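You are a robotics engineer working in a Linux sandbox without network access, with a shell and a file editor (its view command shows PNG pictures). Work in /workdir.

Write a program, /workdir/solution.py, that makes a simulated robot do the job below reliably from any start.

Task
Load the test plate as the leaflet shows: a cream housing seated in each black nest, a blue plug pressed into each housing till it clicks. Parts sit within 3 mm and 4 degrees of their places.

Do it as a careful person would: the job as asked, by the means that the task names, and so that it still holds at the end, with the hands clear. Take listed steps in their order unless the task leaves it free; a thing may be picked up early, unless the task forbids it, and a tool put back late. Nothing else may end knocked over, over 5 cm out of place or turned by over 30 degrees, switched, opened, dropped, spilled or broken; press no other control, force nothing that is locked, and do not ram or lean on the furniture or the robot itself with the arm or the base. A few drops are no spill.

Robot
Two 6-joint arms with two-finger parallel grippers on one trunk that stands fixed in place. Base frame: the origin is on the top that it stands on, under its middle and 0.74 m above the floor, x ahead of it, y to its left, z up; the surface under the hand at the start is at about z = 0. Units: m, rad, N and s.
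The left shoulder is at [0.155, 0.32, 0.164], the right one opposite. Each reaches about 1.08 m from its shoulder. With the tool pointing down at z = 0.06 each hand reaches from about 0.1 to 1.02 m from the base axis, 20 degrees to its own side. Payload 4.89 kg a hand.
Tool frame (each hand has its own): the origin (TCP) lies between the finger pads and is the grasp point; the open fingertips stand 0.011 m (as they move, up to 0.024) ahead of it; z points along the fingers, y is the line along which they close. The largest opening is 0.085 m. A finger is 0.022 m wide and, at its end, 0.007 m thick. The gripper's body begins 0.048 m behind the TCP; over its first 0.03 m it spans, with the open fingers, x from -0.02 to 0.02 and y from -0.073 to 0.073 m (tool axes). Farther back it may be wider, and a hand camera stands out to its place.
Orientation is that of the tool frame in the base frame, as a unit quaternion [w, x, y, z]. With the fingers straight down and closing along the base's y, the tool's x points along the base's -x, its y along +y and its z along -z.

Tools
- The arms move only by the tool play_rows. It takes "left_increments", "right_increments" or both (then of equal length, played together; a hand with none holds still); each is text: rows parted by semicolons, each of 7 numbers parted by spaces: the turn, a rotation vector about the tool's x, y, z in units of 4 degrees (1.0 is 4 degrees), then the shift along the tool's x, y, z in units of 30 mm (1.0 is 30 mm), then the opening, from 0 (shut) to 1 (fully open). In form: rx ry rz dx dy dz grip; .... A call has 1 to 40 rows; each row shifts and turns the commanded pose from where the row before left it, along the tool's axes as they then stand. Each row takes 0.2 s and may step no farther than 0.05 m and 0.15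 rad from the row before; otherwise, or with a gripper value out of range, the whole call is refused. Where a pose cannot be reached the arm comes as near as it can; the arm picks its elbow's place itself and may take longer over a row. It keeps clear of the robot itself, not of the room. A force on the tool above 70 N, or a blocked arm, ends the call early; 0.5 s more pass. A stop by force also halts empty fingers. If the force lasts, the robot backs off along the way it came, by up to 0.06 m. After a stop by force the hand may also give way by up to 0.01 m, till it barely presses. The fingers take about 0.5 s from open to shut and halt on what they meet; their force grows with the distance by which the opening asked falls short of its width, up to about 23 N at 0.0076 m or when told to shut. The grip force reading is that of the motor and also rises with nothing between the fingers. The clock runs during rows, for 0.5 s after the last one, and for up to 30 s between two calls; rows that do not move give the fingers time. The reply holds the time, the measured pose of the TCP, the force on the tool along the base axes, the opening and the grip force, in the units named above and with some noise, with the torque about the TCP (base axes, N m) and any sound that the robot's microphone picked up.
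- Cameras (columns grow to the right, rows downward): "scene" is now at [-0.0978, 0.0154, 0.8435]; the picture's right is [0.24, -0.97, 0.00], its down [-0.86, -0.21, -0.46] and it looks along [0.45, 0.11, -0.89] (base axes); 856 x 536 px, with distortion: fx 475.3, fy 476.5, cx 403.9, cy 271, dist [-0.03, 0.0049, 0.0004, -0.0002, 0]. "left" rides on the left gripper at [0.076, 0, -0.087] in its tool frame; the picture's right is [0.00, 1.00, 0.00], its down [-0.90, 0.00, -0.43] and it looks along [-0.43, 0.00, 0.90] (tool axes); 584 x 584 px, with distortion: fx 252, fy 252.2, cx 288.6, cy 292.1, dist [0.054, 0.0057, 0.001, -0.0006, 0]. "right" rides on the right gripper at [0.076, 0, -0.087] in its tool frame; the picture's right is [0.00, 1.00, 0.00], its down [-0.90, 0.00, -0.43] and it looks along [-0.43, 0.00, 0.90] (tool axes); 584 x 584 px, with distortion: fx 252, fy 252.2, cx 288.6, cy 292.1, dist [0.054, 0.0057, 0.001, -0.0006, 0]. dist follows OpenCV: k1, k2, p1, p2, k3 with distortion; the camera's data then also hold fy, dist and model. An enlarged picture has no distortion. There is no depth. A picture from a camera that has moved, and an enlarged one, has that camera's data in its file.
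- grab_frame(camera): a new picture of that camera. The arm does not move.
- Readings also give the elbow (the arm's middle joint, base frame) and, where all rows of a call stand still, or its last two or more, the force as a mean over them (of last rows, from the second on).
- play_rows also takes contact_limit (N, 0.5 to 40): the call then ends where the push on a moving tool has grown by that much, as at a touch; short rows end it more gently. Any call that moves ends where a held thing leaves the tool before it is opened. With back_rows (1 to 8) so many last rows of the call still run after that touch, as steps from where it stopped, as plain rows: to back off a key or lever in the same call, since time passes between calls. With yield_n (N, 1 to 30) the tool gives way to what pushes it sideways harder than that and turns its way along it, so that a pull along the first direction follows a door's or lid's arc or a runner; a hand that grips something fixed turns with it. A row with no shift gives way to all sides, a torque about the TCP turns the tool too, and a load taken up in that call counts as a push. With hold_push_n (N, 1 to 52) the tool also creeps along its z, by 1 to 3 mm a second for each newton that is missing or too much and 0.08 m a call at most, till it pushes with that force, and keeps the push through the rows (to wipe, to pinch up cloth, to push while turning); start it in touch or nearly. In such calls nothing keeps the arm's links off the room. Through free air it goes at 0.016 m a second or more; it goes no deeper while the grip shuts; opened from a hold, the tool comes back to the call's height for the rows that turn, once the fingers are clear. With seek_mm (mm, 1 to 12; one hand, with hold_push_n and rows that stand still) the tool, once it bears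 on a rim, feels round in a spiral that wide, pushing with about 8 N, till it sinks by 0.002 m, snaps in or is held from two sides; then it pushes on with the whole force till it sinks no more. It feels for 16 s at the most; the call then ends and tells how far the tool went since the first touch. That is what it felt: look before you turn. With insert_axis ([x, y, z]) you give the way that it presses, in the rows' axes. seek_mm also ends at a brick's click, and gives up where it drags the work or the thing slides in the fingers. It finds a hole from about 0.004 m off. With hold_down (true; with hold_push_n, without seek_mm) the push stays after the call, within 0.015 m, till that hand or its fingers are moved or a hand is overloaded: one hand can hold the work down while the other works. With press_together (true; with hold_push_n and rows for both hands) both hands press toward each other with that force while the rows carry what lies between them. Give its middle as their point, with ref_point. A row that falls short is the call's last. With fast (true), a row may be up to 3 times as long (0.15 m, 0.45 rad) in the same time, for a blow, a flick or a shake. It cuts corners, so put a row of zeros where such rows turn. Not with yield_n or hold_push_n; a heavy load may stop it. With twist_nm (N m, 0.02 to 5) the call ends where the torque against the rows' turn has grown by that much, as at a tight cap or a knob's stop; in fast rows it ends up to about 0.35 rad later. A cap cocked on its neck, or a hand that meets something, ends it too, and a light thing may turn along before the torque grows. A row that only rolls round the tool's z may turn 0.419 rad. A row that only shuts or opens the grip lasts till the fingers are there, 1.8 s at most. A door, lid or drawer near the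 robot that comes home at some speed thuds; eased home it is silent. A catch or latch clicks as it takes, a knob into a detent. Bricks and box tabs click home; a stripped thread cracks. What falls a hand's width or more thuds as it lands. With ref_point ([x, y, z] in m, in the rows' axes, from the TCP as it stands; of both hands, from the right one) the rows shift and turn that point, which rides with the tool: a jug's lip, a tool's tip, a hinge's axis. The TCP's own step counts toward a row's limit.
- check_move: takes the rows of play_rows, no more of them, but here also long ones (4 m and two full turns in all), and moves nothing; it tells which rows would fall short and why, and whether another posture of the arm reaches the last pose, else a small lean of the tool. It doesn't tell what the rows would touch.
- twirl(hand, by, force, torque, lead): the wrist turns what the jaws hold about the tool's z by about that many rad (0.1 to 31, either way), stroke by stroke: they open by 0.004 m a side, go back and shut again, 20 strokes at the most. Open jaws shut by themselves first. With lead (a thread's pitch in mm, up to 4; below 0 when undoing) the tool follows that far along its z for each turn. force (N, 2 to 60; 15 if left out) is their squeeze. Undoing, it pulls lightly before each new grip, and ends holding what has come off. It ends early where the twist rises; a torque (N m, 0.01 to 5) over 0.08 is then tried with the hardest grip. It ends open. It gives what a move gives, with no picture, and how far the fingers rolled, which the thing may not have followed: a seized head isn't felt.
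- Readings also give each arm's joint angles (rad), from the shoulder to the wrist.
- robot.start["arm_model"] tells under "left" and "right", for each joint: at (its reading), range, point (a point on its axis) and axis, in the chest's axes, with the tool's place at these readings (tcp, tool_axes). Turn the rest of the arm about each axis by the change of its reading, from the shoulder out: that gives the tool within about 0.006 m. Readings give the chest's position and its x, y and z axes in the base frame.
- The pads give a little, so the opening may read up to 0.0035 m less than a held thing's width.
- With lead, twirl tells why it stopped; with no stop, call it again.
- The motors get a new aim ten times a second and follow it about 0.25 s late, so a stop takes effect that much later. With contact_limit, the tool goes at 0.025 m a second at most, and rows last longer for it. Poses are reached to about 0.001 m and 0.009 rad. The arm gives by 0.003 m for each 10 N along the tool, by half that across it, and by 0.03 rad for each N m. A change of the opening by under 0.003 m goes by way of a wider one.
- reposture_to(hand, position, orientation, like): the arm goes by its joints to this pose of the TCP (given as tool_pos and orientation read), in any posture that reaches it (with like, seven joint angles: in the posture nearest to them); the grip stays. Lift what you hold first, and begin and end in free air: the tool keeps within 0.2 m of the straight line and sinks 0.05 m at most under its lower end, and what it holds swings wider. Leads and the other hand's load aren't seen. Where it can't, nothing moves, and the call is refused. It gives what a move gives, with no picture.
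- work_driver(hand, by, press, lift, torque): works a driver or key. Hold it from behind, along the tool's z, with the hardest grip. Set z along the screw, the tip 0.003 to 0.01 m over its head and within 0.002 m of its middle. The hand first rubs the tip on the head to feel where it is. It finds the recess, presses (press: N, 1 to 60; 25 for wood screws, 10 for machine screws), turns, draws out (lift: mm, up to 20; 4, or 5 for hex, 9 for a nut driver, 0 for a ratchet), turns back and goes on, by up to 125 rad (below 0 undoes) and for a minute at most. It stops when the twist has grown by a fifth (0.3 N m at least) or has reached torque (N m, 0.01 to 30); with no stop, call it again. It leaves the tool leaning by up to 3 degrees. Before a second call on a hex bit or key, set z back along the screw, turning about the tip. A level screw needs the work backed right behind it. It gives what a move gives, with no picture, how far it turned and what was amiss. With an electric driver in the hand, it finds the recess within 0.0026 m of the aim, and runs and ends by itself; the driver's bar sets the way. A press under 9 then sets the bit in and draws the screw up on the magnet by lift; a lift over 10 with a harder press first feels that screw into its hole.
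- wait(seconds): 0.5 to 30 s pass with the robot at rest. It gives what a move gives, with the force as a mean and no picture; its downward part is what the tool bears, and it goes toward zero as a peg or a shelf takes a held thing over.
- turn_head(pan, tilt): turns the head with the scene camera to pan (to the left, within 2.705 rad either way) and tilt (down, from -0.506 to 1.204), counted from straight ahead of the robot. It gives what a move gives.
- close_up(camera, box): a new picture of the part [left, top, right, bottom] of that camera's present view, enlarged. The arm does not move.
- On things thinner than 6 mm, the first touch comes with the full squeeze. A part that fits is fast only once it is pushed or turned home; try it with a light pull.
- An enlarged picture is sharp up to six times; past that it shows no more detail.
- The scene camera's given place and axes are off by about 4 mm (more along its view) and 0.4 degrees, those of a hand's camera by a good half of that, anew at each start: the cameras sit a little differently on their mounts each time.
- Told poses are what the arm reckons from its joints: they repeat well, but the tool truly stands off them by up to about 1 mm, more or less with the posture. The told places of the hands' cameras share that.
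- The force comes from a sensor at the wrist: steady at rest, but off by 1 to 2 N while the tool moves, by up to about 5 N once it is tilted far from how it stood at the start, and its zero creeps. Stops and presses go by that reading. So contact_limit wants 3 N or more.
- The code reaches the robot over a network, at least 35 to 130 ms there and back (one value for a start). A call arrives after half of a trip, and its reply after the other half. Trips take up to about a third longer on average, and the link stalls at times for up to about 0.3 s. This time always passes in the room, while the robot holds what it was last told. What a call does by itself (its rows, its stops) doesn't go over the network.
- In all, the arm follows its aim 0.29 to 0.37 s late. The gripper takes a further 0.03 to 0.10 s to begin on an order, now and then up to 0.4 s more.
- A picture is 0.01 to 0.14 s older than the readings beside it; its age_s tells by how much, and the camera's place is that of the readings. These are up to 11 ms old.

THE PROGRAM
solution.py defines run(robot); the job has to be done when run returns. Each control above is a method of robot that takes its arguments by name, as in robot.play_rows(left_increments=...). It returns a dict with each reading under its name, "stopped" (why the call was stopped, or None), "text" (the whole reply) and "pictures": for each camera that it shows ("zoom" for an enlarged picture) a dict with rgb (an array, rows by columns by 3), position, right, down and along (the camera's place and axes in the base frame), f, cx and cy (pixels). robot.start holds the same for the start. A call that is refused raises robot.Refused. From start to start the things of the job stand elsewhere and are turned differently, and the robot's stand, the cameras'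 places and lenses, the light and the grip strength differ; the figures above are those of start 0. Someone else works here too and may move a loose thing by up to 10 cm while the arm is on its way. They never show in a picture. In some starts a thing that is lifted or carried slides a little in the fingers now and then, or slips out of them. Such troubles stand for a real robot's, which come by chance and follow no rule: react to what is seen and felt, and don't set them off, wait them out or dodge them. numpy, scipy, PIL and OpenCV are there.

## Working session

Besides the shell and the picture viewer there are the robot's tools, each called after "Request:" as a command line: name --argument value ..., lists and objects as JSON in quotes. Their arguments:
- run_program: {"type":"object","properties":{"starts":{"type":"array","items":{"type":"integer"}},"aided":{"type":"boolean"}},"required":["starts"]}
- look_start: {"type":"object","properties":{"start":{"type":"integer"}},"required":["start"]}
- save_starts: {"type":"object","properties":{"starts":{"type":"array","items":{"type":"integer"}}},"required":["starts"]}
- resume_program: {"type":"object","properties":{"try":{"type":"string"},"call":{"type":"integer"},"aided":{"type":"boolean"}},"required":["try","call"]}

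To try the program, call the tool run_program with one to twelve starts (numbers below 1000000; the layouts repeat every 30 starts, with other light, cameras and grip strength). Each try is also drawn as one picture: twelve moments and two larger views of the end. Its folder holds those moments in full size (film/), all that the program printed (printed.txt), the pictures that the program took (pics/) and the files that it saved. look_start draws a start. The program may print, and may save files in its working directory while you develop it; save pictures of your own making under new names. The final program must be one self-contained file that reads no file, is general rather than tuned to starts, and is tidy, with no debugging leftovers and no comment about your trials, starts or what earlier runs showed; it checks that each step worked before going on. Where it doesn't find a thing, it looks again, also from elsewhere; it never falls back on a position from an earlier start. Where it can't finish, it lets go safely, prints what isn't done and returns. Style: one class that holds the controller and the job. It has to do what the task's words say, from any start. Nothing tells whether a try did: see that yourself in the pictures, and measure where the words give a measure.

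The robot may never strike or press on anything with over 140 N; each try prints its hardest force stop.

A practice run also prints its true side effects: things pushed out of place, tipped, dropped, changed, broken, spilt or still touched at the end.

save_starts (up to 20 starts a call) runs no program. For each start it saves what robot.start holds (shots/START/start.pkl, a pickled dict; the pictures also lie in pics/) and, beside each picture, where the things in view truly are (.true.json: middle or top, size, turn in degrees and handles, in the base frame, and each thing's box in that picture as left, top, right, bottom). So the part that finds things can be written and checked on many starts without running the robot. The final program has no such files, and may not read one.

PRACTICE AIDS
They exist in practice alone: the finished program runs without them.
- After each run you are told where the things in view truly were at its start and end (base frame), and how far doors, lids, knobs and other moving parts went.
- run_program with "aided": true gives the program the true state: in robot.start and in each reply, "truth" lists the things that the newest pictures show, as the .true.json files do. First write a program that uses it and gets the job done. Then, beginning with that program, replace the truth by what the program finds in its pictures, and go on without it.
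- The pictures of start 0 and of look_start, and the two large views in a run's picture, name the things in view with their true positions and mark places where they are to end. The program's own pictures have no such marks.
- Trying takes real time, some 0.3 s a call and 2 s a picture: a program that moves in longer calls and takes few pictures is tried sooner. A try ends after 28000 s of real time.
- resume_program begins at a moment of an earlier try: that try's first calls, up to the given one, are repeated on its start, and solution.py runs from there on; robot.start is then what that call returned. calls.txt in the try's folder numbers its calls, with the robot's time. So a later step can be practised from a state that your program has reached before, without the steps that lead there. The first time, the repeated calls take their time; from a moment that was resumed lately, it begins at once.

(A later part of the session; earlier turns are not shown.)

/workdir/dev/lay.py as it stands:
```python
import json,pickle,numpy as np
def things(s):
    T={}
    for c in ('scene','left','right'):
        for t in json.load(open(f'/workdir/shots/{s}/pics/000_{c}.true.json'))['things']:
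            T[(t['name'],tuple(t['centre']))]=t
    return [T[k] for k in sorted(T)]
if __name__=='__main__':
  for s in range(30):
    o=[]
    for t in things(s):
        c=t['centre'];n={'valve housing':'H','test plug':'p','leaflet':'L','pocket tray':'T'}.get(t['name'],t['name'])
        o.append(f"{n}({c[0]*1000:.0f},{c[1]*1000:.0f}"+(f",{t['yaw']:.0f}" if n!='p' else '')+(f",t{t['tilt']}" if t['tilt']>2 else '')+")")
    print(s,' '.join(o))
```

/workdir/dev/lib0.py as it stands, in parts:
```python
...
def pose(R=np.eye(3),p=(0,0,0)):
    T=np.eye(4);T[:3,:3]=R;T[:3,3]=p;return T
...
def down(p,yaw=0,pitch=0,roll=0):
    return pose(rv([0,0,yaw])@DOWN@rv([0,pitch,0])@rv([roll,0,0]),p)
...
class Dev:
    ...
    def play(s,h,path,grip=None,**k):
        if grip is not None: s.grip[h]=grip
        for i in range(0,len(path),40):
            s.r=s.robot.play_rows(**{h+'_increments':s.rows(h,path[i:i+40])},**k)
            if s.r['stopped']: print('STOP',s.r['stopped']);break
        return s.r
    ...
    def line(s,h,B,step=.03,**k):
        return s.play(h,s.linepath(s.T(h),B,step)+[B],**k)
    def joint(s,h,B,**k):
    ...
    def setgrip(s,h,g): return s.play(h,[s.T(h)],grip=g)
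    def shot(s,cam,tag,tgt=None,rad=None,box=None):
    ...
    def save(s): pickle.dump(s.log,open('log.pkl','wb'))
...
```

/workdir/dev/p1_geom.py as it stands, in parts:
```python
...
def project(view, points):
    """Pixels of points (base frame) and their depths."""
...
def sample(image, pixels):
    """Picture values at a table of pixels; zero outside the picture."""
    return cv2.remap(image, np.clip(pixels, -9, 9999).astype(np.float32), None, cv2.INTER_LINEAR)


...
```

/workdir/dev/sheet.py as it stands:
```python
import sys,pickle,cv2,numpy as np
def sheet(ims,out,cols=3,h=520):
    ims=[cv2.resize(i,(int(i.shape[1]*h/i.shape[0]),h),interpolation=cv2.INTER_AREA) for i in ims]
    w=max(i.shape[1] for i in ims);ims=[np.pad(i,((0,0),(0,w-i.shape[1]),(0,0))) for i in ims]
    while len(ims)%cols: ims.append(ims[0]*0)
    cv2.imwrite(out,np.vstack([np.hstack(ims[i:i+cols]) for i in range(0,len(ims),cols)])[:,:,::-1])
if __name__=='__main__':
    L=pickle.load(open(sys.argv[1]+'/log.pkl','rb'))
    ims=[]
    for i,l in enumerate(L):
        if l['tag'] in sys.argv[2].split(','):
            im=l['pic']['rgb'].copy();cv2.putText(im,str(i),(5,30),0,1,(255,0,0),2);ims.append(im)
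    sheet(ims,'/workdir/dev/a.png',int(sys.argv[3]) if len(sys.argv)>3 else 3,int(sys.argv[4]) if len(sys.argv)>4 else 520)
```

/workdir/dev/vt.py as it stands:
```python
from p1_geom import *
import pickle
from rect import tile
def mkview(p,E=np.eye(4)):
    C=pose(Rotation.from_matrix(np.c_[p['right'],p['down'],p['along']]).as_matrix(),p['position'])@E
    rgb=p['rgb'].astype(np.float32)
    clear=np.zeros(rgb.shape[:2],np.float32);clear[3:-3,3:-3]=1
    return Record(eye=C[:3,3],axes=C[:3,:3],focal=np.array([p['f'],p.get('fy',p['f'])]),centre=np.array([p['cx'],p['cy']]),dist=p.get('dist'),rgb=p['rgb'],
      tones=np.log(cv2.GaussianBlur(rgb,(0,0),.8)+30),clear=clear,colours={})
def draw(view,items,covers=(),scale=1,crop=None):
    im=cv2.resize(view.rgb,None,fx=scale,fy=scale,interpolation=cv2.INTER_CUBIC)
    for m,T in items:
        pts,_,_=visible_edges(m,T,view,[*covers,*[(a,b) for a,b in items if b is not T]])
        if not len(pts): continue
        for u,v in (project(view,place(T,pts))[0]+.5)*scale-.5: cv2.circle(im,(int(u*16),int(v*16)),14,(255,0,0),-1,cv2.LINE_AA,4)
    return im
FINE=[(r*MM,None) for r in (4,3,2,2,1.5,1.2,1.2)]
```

View /workdir/dev/m2.png

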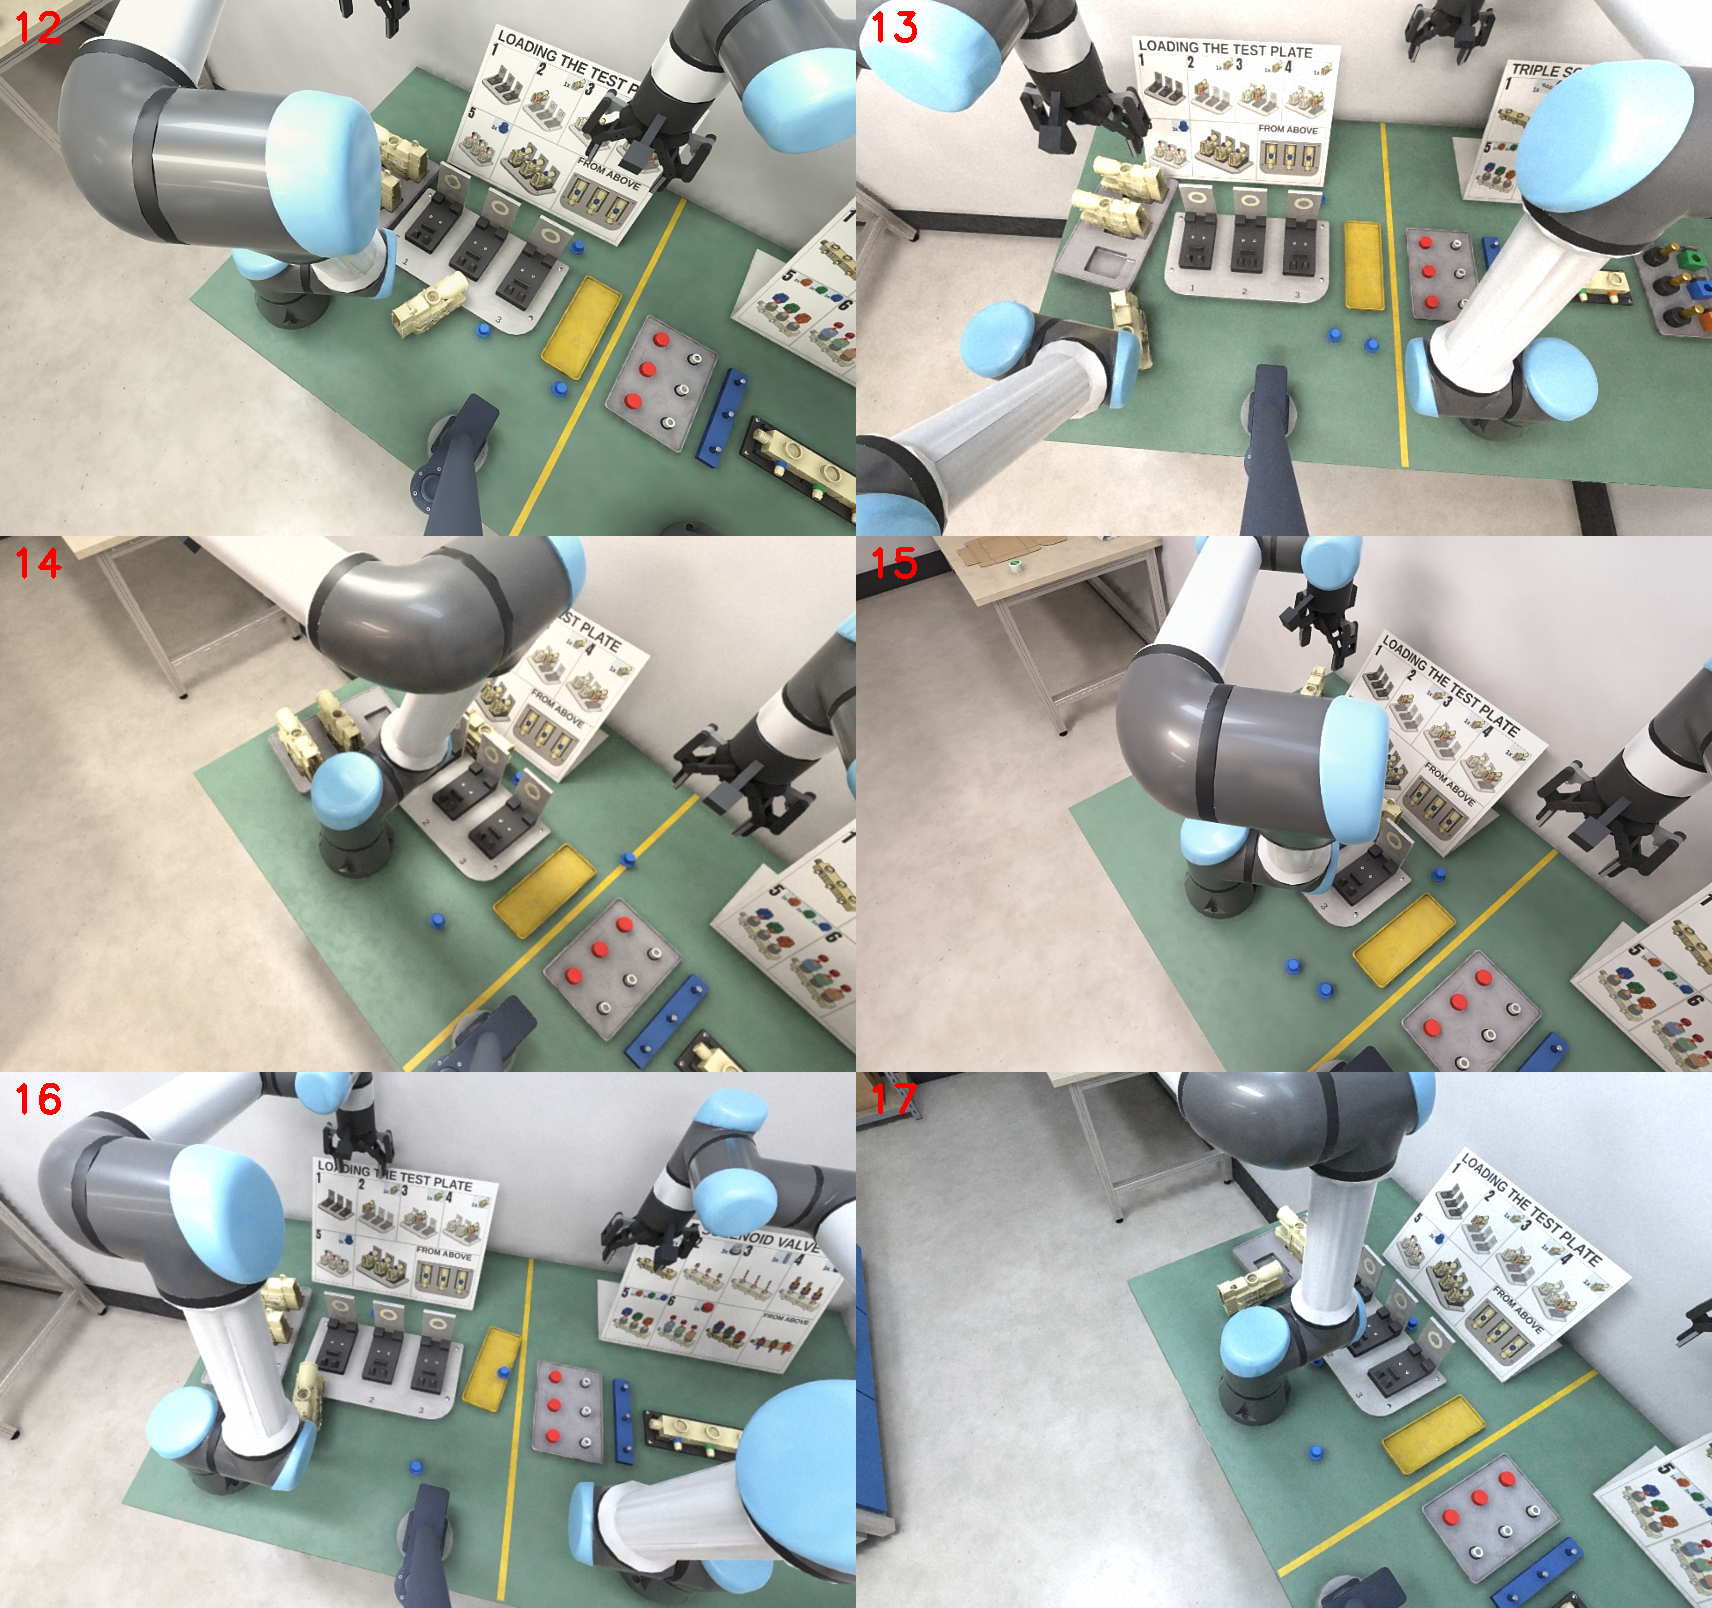

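```bash
cd /workdir && cat dev/e5.py; ls runs; cut -c1-150 runs/009_start84/calls.txt | tail -32; tail -12 runs/009_start84/printed.txt | cut -c1-400; python3 -c "
import pickle
d=pickle.load(open('shots/3/start.pkl','rb'));print(d.keys());print(d['arm_model']);print(d['text'])"
```

```text
def run(robot):
    d=Dev(robot)
    h='right'
    def tru():
        d.shot(h,'in');t=min([t for t in d.log[-1]['truth'] if t['name']=='valve housing'],key=lambda t:np.linalg.norm(t['centre']-d.T(h)[:3,3]));print('   ',t['centre'],t['yaw'],t['tilt']);return t
    def grasp(t,up=0):
        c=np.array(t['centre']);yaw=np.radians(t['yaw']);ax=np.array([np.cos(yaw),np.sin(yaw),0])
        return down(c+ax*.008+[0,0,.012+up],yaw+np.pi)
    H=[t for t in robot.start['truth'] if t['name']=='valve housing' and t['centre'][0]<.2][0]
    d.shot('scene','s0')
    d.joint('left',down((.35,.85,.35),1.2))
    d.joint(h,grasp(H,.12));H=tru();d.line(h,grasp(H,.12));H=tru()
    G=grasp(H);d.line(h,G)
    d.setgrip(h,0);d.show(h,'closed');tru()
    d.line(h,pose(p=(0,0,.2))@G)
    P=np.array([.3,-.2,.35])
    d.joint(h,down(P,np.pi/2))
    V=lookat((.3,.33,.34),P-[0,0,.01],(1,0,0))
    d.joint('left',V)
    for yaw,roll in ((np.pi/2,0),(np.pi/4,0),(0,0),(-np.pi/4,0),(-np.pi/2,0),(-np.pi*.75,0),(-np.pi*.5,0),(0,0),(0,.7),(0,0)):
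        T=down(P,yaw);T[:3,:3]=rv([roll,0,0])@T[:3,:3]
        d.line(h,T);d.shot('left','hs',P+.012*T[:3,2],.095)
    d.joint('left',down((.35,.85,.35),1.2))
    N=np.array([.3546-.0205-.008,.0645,.03+.064])
    d.joint(h,down(N+[0,0,.12],0));tru()
    d.line(h,down(N+[0,0,.025],0));tru();d.shot('scene','seat',N,.1)
    d.line(h,down(N+[0,0,-.004],0),step=.004,contact_limit=5);d.show(h,'seat');tru();d.shot('scene','seat',N,.1)
    d.r=robot.wait(seconds=1);d.show(h,'seat')
    d.setgrip(h,.85);tru()
    d.line(h,down(N+[0,0,.12],0));tru()
    c=N-[0,0,.0]
    for e,dn in [((.335,.0645,.36),(1,0,0)),((.2,.0645,.33),(1,0,0)),((.33,-.12,.3),(0,1,0)),((.33,.2,.33),(0,-1,0)),((.2,-.08,.3),(1,1,0))]:
        d.joint(h,lookat(e,c,dn));d.shot(h,'sz',c,.12)
    d.save()
002_start1
004_start0
005_start24
006_start24
007_start24
007_start54
008_start23
009_start84
010_start84
25 38.4 s play_rows
26 38.5 s close_up
27 42.2 s play_rows
28 42.3 s close_up
29 44.4 s play_rows
30 44.5 s close_up
31 46.7 s play_rows
32 46.8 s close_up
33 51.4 s play_rows
34 54.0 s play_rows
35 54.1 s grab_frame
36 55.8 s play_rows
37 55.9 s grab_frame
38 56.0 s close_up
39 58.4 s play_rows
40 58.5 s grab_frame
41 58.6 s close_up
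42 60.2 s wait
43 61.4 s play_rows
44 61.5 s grab_frame
45 63.2 s play_rows
46 63.3 s grab_frame
47 65.1 s play_rows
48 65.2 s close_up
49 67.2 s play_rows
50 67.3 s close_up
51 70.9 s play_rows
52 71.0 s close_up
53 77.0 s play_rows
54 77.1 s close_up
55 81.9 s play_rows
56 82.0 s close_up
left joints allow a turn about the tool's z of: [2.967, -2.967]
chest position: [0.0001, -0.0001, 0.1639]
chest axes: [[1.0, 0.0001, 0.0], [-0.0001, 1.0, 0.0], [0.0, 0.0, 1.0]]
head pan, tilt: [0.124, 1.152]
    [0.335, 0.064, 0.201] -180.0 1
    [0.335, 0.065, 0.107] -180.0 1
STOP stopped in row 9 (right hand): the force on the tool changed by as much as was asked; the commanded pose now lies on the row's line, as far along as the tool got
seat 58.4 [0.327, 0.0649, 0.0952] [0.002, -0.001, 1.0, 0.001] F [0.5, -0.4, 0.8] M [-0.01, -0.02, 0.03] op 0.0492 42.3 stopped in row 9 (right hand): the force on the tool changed by as much as was asked; the commanded pose now lies on the row's line, as far along as the tool got ["stopped in row 9 (right hand): the force on the tool changed by as much as was asked; the commanded pose now lies on 
    [0.335, 0.065, 0.083] -180.0 0
seat 60.2 [0.327, 0.0648, 0.0952] [0.002, -0.001, 1.0, 0.001] F [0.5, -0.3, 0.5] M [0.01, -0.02, 0.03] op 0.0492 42.7 None []
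    [0.335, 0.065, 0.083] -180.0 0
    [0.335, 0.065, 0.083] -180.0 0
dict_keys(['stopped', 'text', 't', 'left_tool_pos', 'left_orientation', 'left_ft_force', 'left_wrist_torque', 'left_opening', 'left_gripper_force', 'left_joint angles', 'left_elbow', 'right_tool_pos', 'right_orientation', 'right_ft_force', 'right_wrist_torque', 'right_opening', 'right_gripper_force', 'right_joint angles', 'right_elbow', 'chest position', 'chest axes', 'head pan, tilt', 'pictures', 'arm_model'])
{'left': {'at': [0.03456, -0.67632, 0.0, 2.01044, 1.33273, 1.56992, 0.03526], 'range': [[-2.96706, 2.96706], [-1.65806, 1.95477], [0.0, 0.0], [0.03491, 2.86234], [-1.15192, 4.76475], [-2.96706, 2.96706], [-3.05433, 3.05433]], 'point': [[0.06, 0.42, 0.0], [0.0552, 0.2821, 0.0], [0.0552, 0.2821, 0.0], [-0.2061, 0.4222, 0.3315], [0.1748, 0.409, 0.4234], [0.1704, 0.2821, 0.4234], [0.2702, 0.2786, 0.3233]], 'axis': [[0.0, 0.0, -1.0], [0.0346, 0.9994, 0.0], [0.0, 0.0, 0.0], [0.0346, 0.9994, 0.0], [-0.0346, -0.9994, 0.0], [0.9994, -0.0346, -0.0014], [0.0014, 0.0008, 1.0]], 'slides': [False, False, False, False, False, False, False], 'tcp': [0.27, 0.2785, 0.1812], 'tool_axes': [[-1.0, -0.0007, 0.0014], [-0.0007, 1.0, -0.0008], [-0.0014, -0.0008, -1.0]]}, 'right': {'at': [0.73251, 0.16441, 0.0, 1.27287, 1.43518, 1.57097, 0.73129], 'range': [[-2.96706, 2.96706], [-1.65806, 1.95477], [0.0, 0.0], [0.03491, 2.86234], [-1.15192, 4.76475], [-2.96706, 2.96706], [-3.05433, 3.05433]], 'point': [[0.06, -0.42, 0.0], [-0.0323, -0.3174, 0.0], [-0.0323, -0.3174, 0.0], [0.107, -0.3683, 0.4193], [0.3959, -0.1085, 0.4715], [0.3109, -0.0141, 0.4715], [0.3851, 0.0527, 0.3713]], 'axis': [[0.0, 0.0, 1.0], [-0.6687, 0.7435, 0.0], [0.0, 0.0, 0.0], [-0.6687, 0.7435, 0.0], [0.6687, -0.7435, 0.0], [-0.7435, -0.6687, 0.002], [-0.0014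, -0.0014, -1.0]], 'slides': [False, False, False, False, False, False, False], 'tcp': [0.3849, 0.0525, 0.2293], 'tool_axes': [[-1.0, -0.0012, 0.0014], [-0.0012, 1.0, -0.0014], [-0.0014, -0.0014, -1.0]]}}
t: 0.0
left_tool_pos: [0.2698, 0.2785, 0.345]
left_orientation: [-0.001, -0.001, 1.0, 0.0]
left_ft_force: [0.0, 0.0, 0.0]
left_wrist_torque: [0.0, 0.0, 0.0]
left_opening: 0.0851
left_gripper_force: 0.1
left_joint angles: [0.035, -0.675, 0.0, 2.011, 1.333, 1.571, 0.035]
left_elbow: [-0.2062, 0.4221, 0.496]
right_tool_pos: [0.3849, 0.0526, 0.3934]
right_orientation: [-0.001, -0.001, 1.0, -0.001]
right_ft_force: [0.0, 0.0, 0.0]
right_wrist_torque: [0.0, 0.0, 0.0]
right_opening: 0.0851
right_gripper_force: 0.0
right_joint angles: [0.733, 0.164, 0.0, 1.272, 1.435, 1.571, 0.731]
right_elbow: [0.107, -0.3679, 0.583]
chest position: [-0.0001, -0.0, 0.1641]
chest axes: [[1.0, 0.0004, 0.0], [-0.0004, 1.0, 0.0], [0.0, 0.0, 1.0]]
head pan, tilt: [0.286, 1.044]
```

```bash
cd /workdir && cat > dev/e7.py <<'E'
def run(robot):
    d=Dev(robot);h='right'
    def tru(tag='in'):
        d.shot(h,tag);t=min([t for t in d.log[-1]['truth'] if t['name']=='test plug'],key=lambda t:np.linalg.norm(t['centre']-d.T(h)[:3,3]));print('   ',t['centre'],t['yaw'],t['tilt'],t['foot_top_z']);return t
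    def sh(m):
        r=d.r;print(m,r['t'],r[h+'_tool_pos'],'F',r[h+'_ft_force'],'op',r[h+'_opening'],r[h+'_gripper_force'],[l for l in r['text'].split('\n') if not l.startswith(('left','right','chest','head','t:'))])
    d.grip[h]=.5
    d.joint(h,down((.171,-.063,.15),0));t=tru();c=t['centre']
    d.line(h,down((c[0],c[1],.036),0));sh('at')
    d.setgrip(h,0);sh('closed');tru()
    d.line(h,down((c[0],c[1],.2),0));tru();d.shot(h,'held',d.T(h)[:3,3]+[0,0,-.02],.035)
    P=np.array([.34,.0648,.1116+.036])
    d.joint(h,down(P+[0,0,.04],0));tru();d.shot(h,'held',d.T(h)[:3,3]+[0,0,-.04],.08)
    d.line(h,down(P+[0,0,.005],0));tru();d.shot(h,'held',d.T(h)[:3,3]+[0,0,-.03],.04)
    T=d.T(h)
    for i in range(14):
        d.play(h,[pose(p=(0,0,-.002))@d.T(h)]*3);sh(i);tru()
        if abs(d.r[h+'_ft_force'][2])>55: break
    d.shot(h,'held',d.T(h)[:3,3]+[0,0,-.03],.04)
    d.setgrip(h,.5);sh('open');tru()
    d.line(h,pose(p=(0,0,.08))@d.T(h));tru();d.shot(h,'held',P-[0,0,.03],.04)
    d.save()
E
cat dev/lib0.py dev/e7.py > solution.py
```

```text
(no output)
```

Request:
resume_program --try "009_start84" --call 56 --aided true

```text
start 84: the program ran to its end; ended at 118 s after 48 calls; force stops 0; side effects: none; picture: runs/011_start84/film.png
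truly, at the start (base frame, m): valve housing middle [0.083, 0.148, 0.052], turned -85.0 degrees; valve housing middle [0.34, 0.36, 0.06], turned -95.0 degrees; valve housing middle [0.436, 0.351, 0.06], turned -95.0 degrees; test plug middle [0.482, -0.15, 0.013], turned 131.0 degrees; test plug middle [0.127, -0.002, 0.013], turned -46.0 degrees; test plug middle [0.171, -0.063, 0.013], turned 8.0 degrees; leaflet middle [0.629, 0.104, 0.133], turned -89.0 degrees; pocket tray middle [0.34, 0.358, 0.011], turned -95.0 degrees; plug tray middle [0.328, -0.185, 0.006], turned -90.0 degrees
truly, at the end (base frame, m): valve housing middle [0.336, 0.065, 0.083], turned -180.0 degrees; valve housing middle [0.34, 0.36, 0.06], turned -95.0 degrees; valve housing middle [0.436, 0.351, 0.06], turned -95.0 degrees; test plug middle [0.482, -0.15, 0.013], turned 131.0 degrees; test plug middle [0.127, -0.002, 0.013], turned -46.0 degrees; test plug middle [0.341, 0.065, 0.116], turned 8.0 degrees; leaflet middle [0.629, 0.104, 0.133], turned -89.0 degrees; plug tray middle [0.328, -0.185, 0.006], turned -90.0 degrees; pocket tray middle [0.34, 0.358, 0.011], turned -95.0 degrees; retaining cap middle [0.318, -0.323, 0.012], turned 90.0 degrees; retaining cap middle [0.388, -0.323, 0.012], turned 90.0 degrees; retaining cap middle [0.248, -0.323, 0.012], turned 90.0 degrees
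    [0.171, -0.063, 0.013] 8.0 0 [0.0, 0.026]
at 86.3 [0.1702, -0.0624, 0.0357] F [0.3, 0.3, 0.7] op 0.042 0.0 []
closed 87.4 [0.1703, -0.0624, 0.0358] F [0.2, 0.2, 0.9] op 0.0176 43.2 []
    [0.171, -0.062, 0.013] 8.0 0 [0.0, 0.026]
    [0.171, -0.063, 0.177] 8.0 0 [0.164, 0.19]
    [0.34, 0.065, 0.164] 8.0 0 [0.151, 0.177]
    [0.341, 0.065, 0.13] 8.0 0 [0.117, 0.143]
0 95.2 [0.3403, 0.0649, 0.1511] F [0.0, 0.3, 0.6] op 0.0176 42.9 []
    [0.34, 0.064, 0.128] 8.0 0 [0.115, 0.141]
1 96.6 [0.3401, 0.0649, 0.1488] F [-0.2, 0.3, 0.8] op 0.0176 42.6 []
    [0.341, 0.064, 0.126] 8.0 0 [0.113, 0.139]
2 98.0 [0.3402, 0.065, 0.1467] F [-0.1, -0.1, 0.6] op 0.0176 42.9 []
    [0.341, 0.064, 0.124] 8.0 0 [0.111, 0.137]
3 99.5 [0.3403, 0.0646, 0.1446] F [0.0, 0.1, 0.4] op 0.0176 42.7 []
    [0.341, 0.064, 0.122] 8.0 0 [0.109, 0.135]
4 100.9 [0.3404, 0.0648, 0.1426] F [0.1, 0.0, 0.7] op 0.0176 42.7 []
    [0.341, 0.064, 0.12] 8.0 0 [0.107, 0.133]
5 102.3 [0.3401, 0.0648, 0.1406] F [-0.1, 0.0, 0.6] op 0.0176 43.3 []
    [0.341, 0.064, 0.118] 8.0 0 [0.105, 0.131]
6 103.8 [0.3405, 0.0649, 0.1396] F [0.3, -0.2, 3.1] op 0.0176 42.1 []
    [0.341, 0.065, 0.117] 8.0 0 [0.104, 0.13]
7 105.2 [0.3407, 0.0649, 0.1389] F [-0.5, -1.6, 6.1] op 0.0176 42.2 ['heard: snap']
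    [0.341, 0.065, 0.116] 8.0 0 [0.103, 0.129]
8 106.7 [0.3407, 0.065, 0.1388] F [-1.3, -2.0, 10.5] op 0.0176 43.0 []
    [0.341, 0.065, 0.116] 8.0 0 [0.103, 0.129]
9 108.1 [0.3407, 0.0651, 0.1388] F [-2.1, -3.1, 15.2] op 0.0176 42.4 []
    [0.341, 0.065, 0.116] 8.0 0 [0.103, 0.129]
10 109.6 [0.3407, 0.0651, 0.1388] F [-3.0, -4.1, 20.0] op 0.0176 42.7 []
    [0.341, 0.065, 0.116] 8.0 0 [0.103, 0.129]
11 111.0 [0.3407, 0.0653, 0.1388] F [-4.3, -5.2, 24.8] op 0.0176 42.8 []
    [0.341, 0.065, 0.116] 8.0 0 [0.103, 0.129]
12 112.5 [0.3407, 0.0654, 0.1388] F [-5.1, -5.9, 29.7] op 0.0176 42.9 []
    [0.341, 0.065, 0.116] 8.0 0 [0.103, 0.129]
13 113.9 [0.3403, 0.0655, 0.1386] F [-3.4, -6.7, 33.8] op 0.0176 42.4 []
    [0.341, 0.065, 0.116] 8.0 0 [0.103, 0.129]
open 115.7 [0.3403, 0.0654, 0.1386] F [0.0, -0.1, 0.8] op 0.0423 0.1 []
    [0.341, 0.065, 0.116] 8.0 0 [0.103, 0.129]
    [0.341, 0.065, 0.116] 8.0 0 [0.103, 0.129]
```

```bash
cd /workdir && python3 - <<'E'
import pickle,sys
sys.path.insert(0,'dev')
from sheet import sheet
L=pickle.load(open('runs/011_start84/log.pkl','rb'))
ims=[l['pic']['rgb'] for l in L if l['tag']=='held']+[L[0]['pic']['rgb'],L[1]['pic']['rgb'],L[4]['pic']['rgb']]
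sheet(ims,'dev/a.png',4,430)
E
```

```text
(no output)
```

View /workdir/dev/a.png

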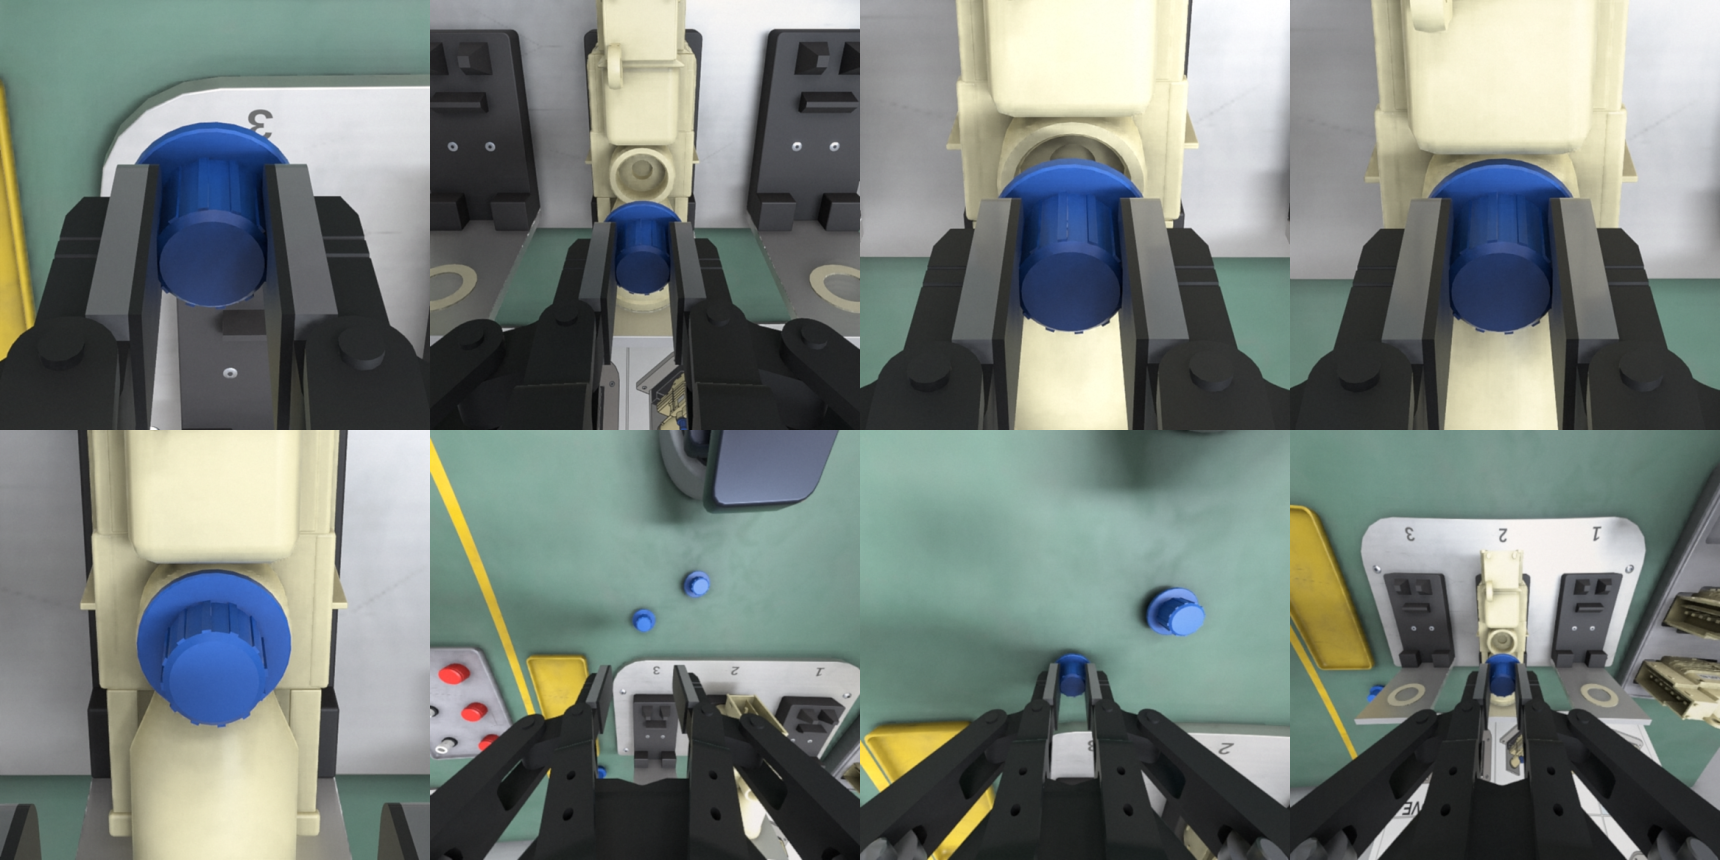

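```bash
cd /workdir/dev && cat > c1.py <<'E'
from vt import *
from lay import things
np.set_printoptions(precision=2,suppress=True,linewidth=200)
def chroma(x):
    l=np.log(x.astype(np.float32)+8);return np.stack([l[...,0]-l[...,1],l[...,2]-l[...,1],l[...,1]],-1)
for s in range(0,30,2):
    d=pickle.load(open(f'../shots/{s}/start.pkl','rb'))
    for c in ('scene','left','right'):
        v=mkview(d['pictures'][c]);ch=chroma(cv2.GaussianBlur(v.rgb,(0,0),.7))
        g=(ch[...,0]<-.12)&(ch[...,1]<0.03)&(ch[...,1]>-.4)&(ch[...,2]>3.8)
        mat=np.median(ch[g],0);H=[];P=[]
        for t in things(s):
            if t['name']=='valve housing':
                p=np.array(t['centre'])+np.random.default_rng(0).uniform(-1,1,(60,3))*[.012,.012,.025]
                x=sample(ch,project(v,p)[0][None])[0];x=x[x[:,2]>0]
                if len(x)>30 and -.5<np.median(x[:,1])<-.05 and np.median(x[:,0])>-.1:H.append(x)
            if t['name']=='test plug':
                x=sample(ch,project(v,np.array([t['centre']]))[0][None])[0]
                if x[0,1]>.3:P.append(x[0])
        H=np.vstack(H) if H else np.zeros((1,3))
        print(s,c[0],'mat',mat,'H',np.percentile(H[:,0],[10,50,90]),np.percentile(H[:,1],[10,50,90]),'P',np.mean(P,0) if P else '')
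E
python3 c1.py
```

```text
0 s mat [-0.16 -0.13  4.95] H [0.08 0.09 0.1 ] [-0.29 -0.25 -0.22] P [-0.36  0.48  4.41]
0 l mat [-0.16 -0.12  4.87] H [0.03 0.08 0.1 ] [-0.29 -0.24 -0.2 ] P 
0 r mat [-0.17 -0.11  4.87] H [0.04 0.07 0.09] [-0.28 -0.22 -0.16] P [-0.43  0.49  4.99]
2 s mat [-0.21 -0.05  4.95] H [0.   0.03 0.05] [-0.17 -0.11 -0.03] P [-0.75  0.68  4.13]
2 l mat [-0.23 -0.02  5.09] H [-0.01 -0.    0.  ] [-0.17 -0.14 -0.09] P [-0.77  0.68  4.26]
2 r mat [-0.24 -0.04  4.86] H [0. 0. 0.] [0. 0. 0.] P [-0.55  0.59  4.58]
4 s mat [-0.18 -0.1   4.96] H [0.03 0.06 0.07] [-0.24 -0.19 -0.09] P [-0.48  0.49  4.86]
4 l mat [-0.22 -0.04  5.02] H [0.   0.02 0.04] [-0.19 -0.14 -0.01] P 
4 r mat [-0.24 -0.06  4.9 ] H [0. 0. 0.] [0. 0. 0.] P [-0.44  0.52  4.84]
6 s mat [-0.2  -0.11  5.02] H [0.01 0.04 0.06] [-0.25 -0.2  -0.14] P [-0.46  0.48  4.95]
6 l mat [-0.16 -0.11  5.13] H [0.03 0.06 0.07] [-0.27 -0.22 -0.15] P 
6 r mat [-0.19 -0.1   4.88] H [0. 0. 0.] [0. 0. 0.] P [-0.45  0.52  4.63]
8 s mat [-0.25 -0.07  5.27] H [-0.  0.  0.] [-0.18 -0.08 -0.02] P [-0.57  0.53  4.92]
8 l mat [-0.19 -0.1   5.04] H [0.02 0.05 0.06] [-0.21 -0.18 -0.12] P [-0.45  0.5   4.93]
8 r mat [-0.22 -0.08  4.75] H [0. 0. 0.] [0. 0. 0.] P [-0.3   0.42  4.93]
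10 s mat [-0.23 -0.1   4.89] H [0.   0.03 0.04] [-0.23 -0.19 -0.11] P [-0.58  0.57  4.71]
10 l mat [-0.17 -0.09  4.98] H [0. 0. 0.] [0. 0. 0.] P 
10 r mat [-0.13 -0.16  4.8 ] H [0.09 0.14 0.17] [-0.3  -0.23 -0.15] P [-0.36  0.47  4.8 ]
12 s mat [-0.21 -0.14  4.95] H [0.02 0.04 0.05] [-0.29 -0.24 -0.17] P [-0.52  0.46  4.96]
12 l mat [-0.24 -0.13  5.  ] H [-0.01 -0.    0.01] [-0.24 -0.21 -0.17] P 
12 r mat [-0.21 -0.12  4.91] H [0.   0.03 0.05] [-0.28 -0.21 -0.1 ] P [-0.42  0.44  5.05]
14 s mat [-0.17 -0.15  4.98] H [0.02 0.06 0.08] [-0.28 -0.21 -0.1 ] P [-0.45  0.44  4.96]
14 l mat [-0.2 -0.1  5.1] H [0.01 0.03 0.05] [-0.27 -0.18 -0.05] P 
14 r mat [-0.2  -0.11  4.88] H [0. 0. 0.] [0. 0. 0.] P [-0.41  0.43  4.99]
16 s mat [-0.21 -0.08  4.97] H [-0.01  0.03  0.04] [-0.21 -0.17 -0.02] P [-0.5   0.53  4.93]
16 l mat [-0.18 -0.08  4.93] H [0. 0. 0.] [0. 0. 0.] P [-0.39  0.48  4.95]
16 r mat [-0.19 -0.1   4.82] H [0. 0. 0.] [0. 0. 0.] P [-0.25  0.37  5.14]
18 s mat [-0.16 -0.15  4.88] H [-0.09  0.08  0.11] [-0.3  -0.26 -0.01] P [-0.47  0.5   4.75]
18 l mat [-0.17 -0.16  4.73] H [0.05 0.07 0.09] [-0.31 -0.27 -0.24] P 
18 r mat [-0.14 -0.17  4.91] H [0.   0.04 0.11] [-0.29 -0.25 -0.23] P 
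20 s mat [-0.19 -0.16  4.87] H [0.04 0.06 0.08] [-0.32 -0.28 -0.14] P [-0.5   0.48  4.77]
20 l mat [-0.17 -0.15  4.8 ] H [0.05 0.07 0.08] [-0.31 -0.25 -0.22] P 
20 r mat [-0.22 -0.12  4.79] H [-0.01  0.01  0.05] [-0.31 -0.17 -0.13] P [-0.46  0.48  4.96]
22 s mat [-0.17 -0.14  4.87] H [0.05 0.08 0.1 ] [-0.27 -0.23 -0.13] P [-0.49  0.48  4.78]
22 l mat [-0.19 -0.12  4.98] H [0.01 0.06 0.08] [-0.29 -0.22 -0.16] P 
22 r mat [-0.22 -0.1   4.84] H [0. 0. 0.] [0. 0. 0.] P [-0.57  0.56  4.12]
24 s mat [-0.21 -0.07  4.75] H [0.03 0.04 0.06] [-0.23 -0.19 -0.15] P [-0.45  0.55  4.77]
24 l mat [-0.17 -0.09  4.92] H [0.05 0.07 0.09] [-0.25 -0.2  -0.16] P 
24 r mat [-0.2  -0.04  4.87] H [0.01 0.03 0.05] [-0.19 -0.13 -0.09] P [-0.44  0.57  4.84]
26 s mat [-0.24 -0.03  4.84] H [0.   0.01 0.02] [-0.18 -0.13 -0.11] P [-0.48  0.54  4.77]
26 l mat [-0.19 -0.04  4.94] H [0.02 0.03 0.05] [-0.18 -0.13 -0.09] P [-0.67  0.67  4.06]
26 r mat [-0.21 -0.05  4.76] H [0. 0. 0.] [0. 0. 0.] P [-0.59  0.63  4.58]
28 s mat [-0.21 -0.11  4.96] H [0.   0.03 0.05] [-0.28 -0.21 -0.09] P [-0.69  0.62  3.91]
28 l mat [-0.17 -0.12  5.09] H [0.02 0.05 0.07] [-0.28 -0.24 -0.17] P 
28 r mat [-0.2  -0.12  4.96] H [0. 0. 0.] [0. 0. 0.] P [-0.58  0.55  4.17]
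```

```bash
cd /workdir/dev && python3 - <<'E'
import pickle
from sheet import sheet
L=pickle.load(open('../runs/009_start84/log.pkl','rb'))
ims=[l['pic']['rgb'] for l in L if l['tag']=='hs']
d=pickle.load(open('../shots/8/start.pkl','rb'))
sheet([ims[0],ims[2],d['pictures']['right']['rgb'],d['pictures']['left']['rgb']],'a.png',4,450)
E
```

```text
(no output)
```

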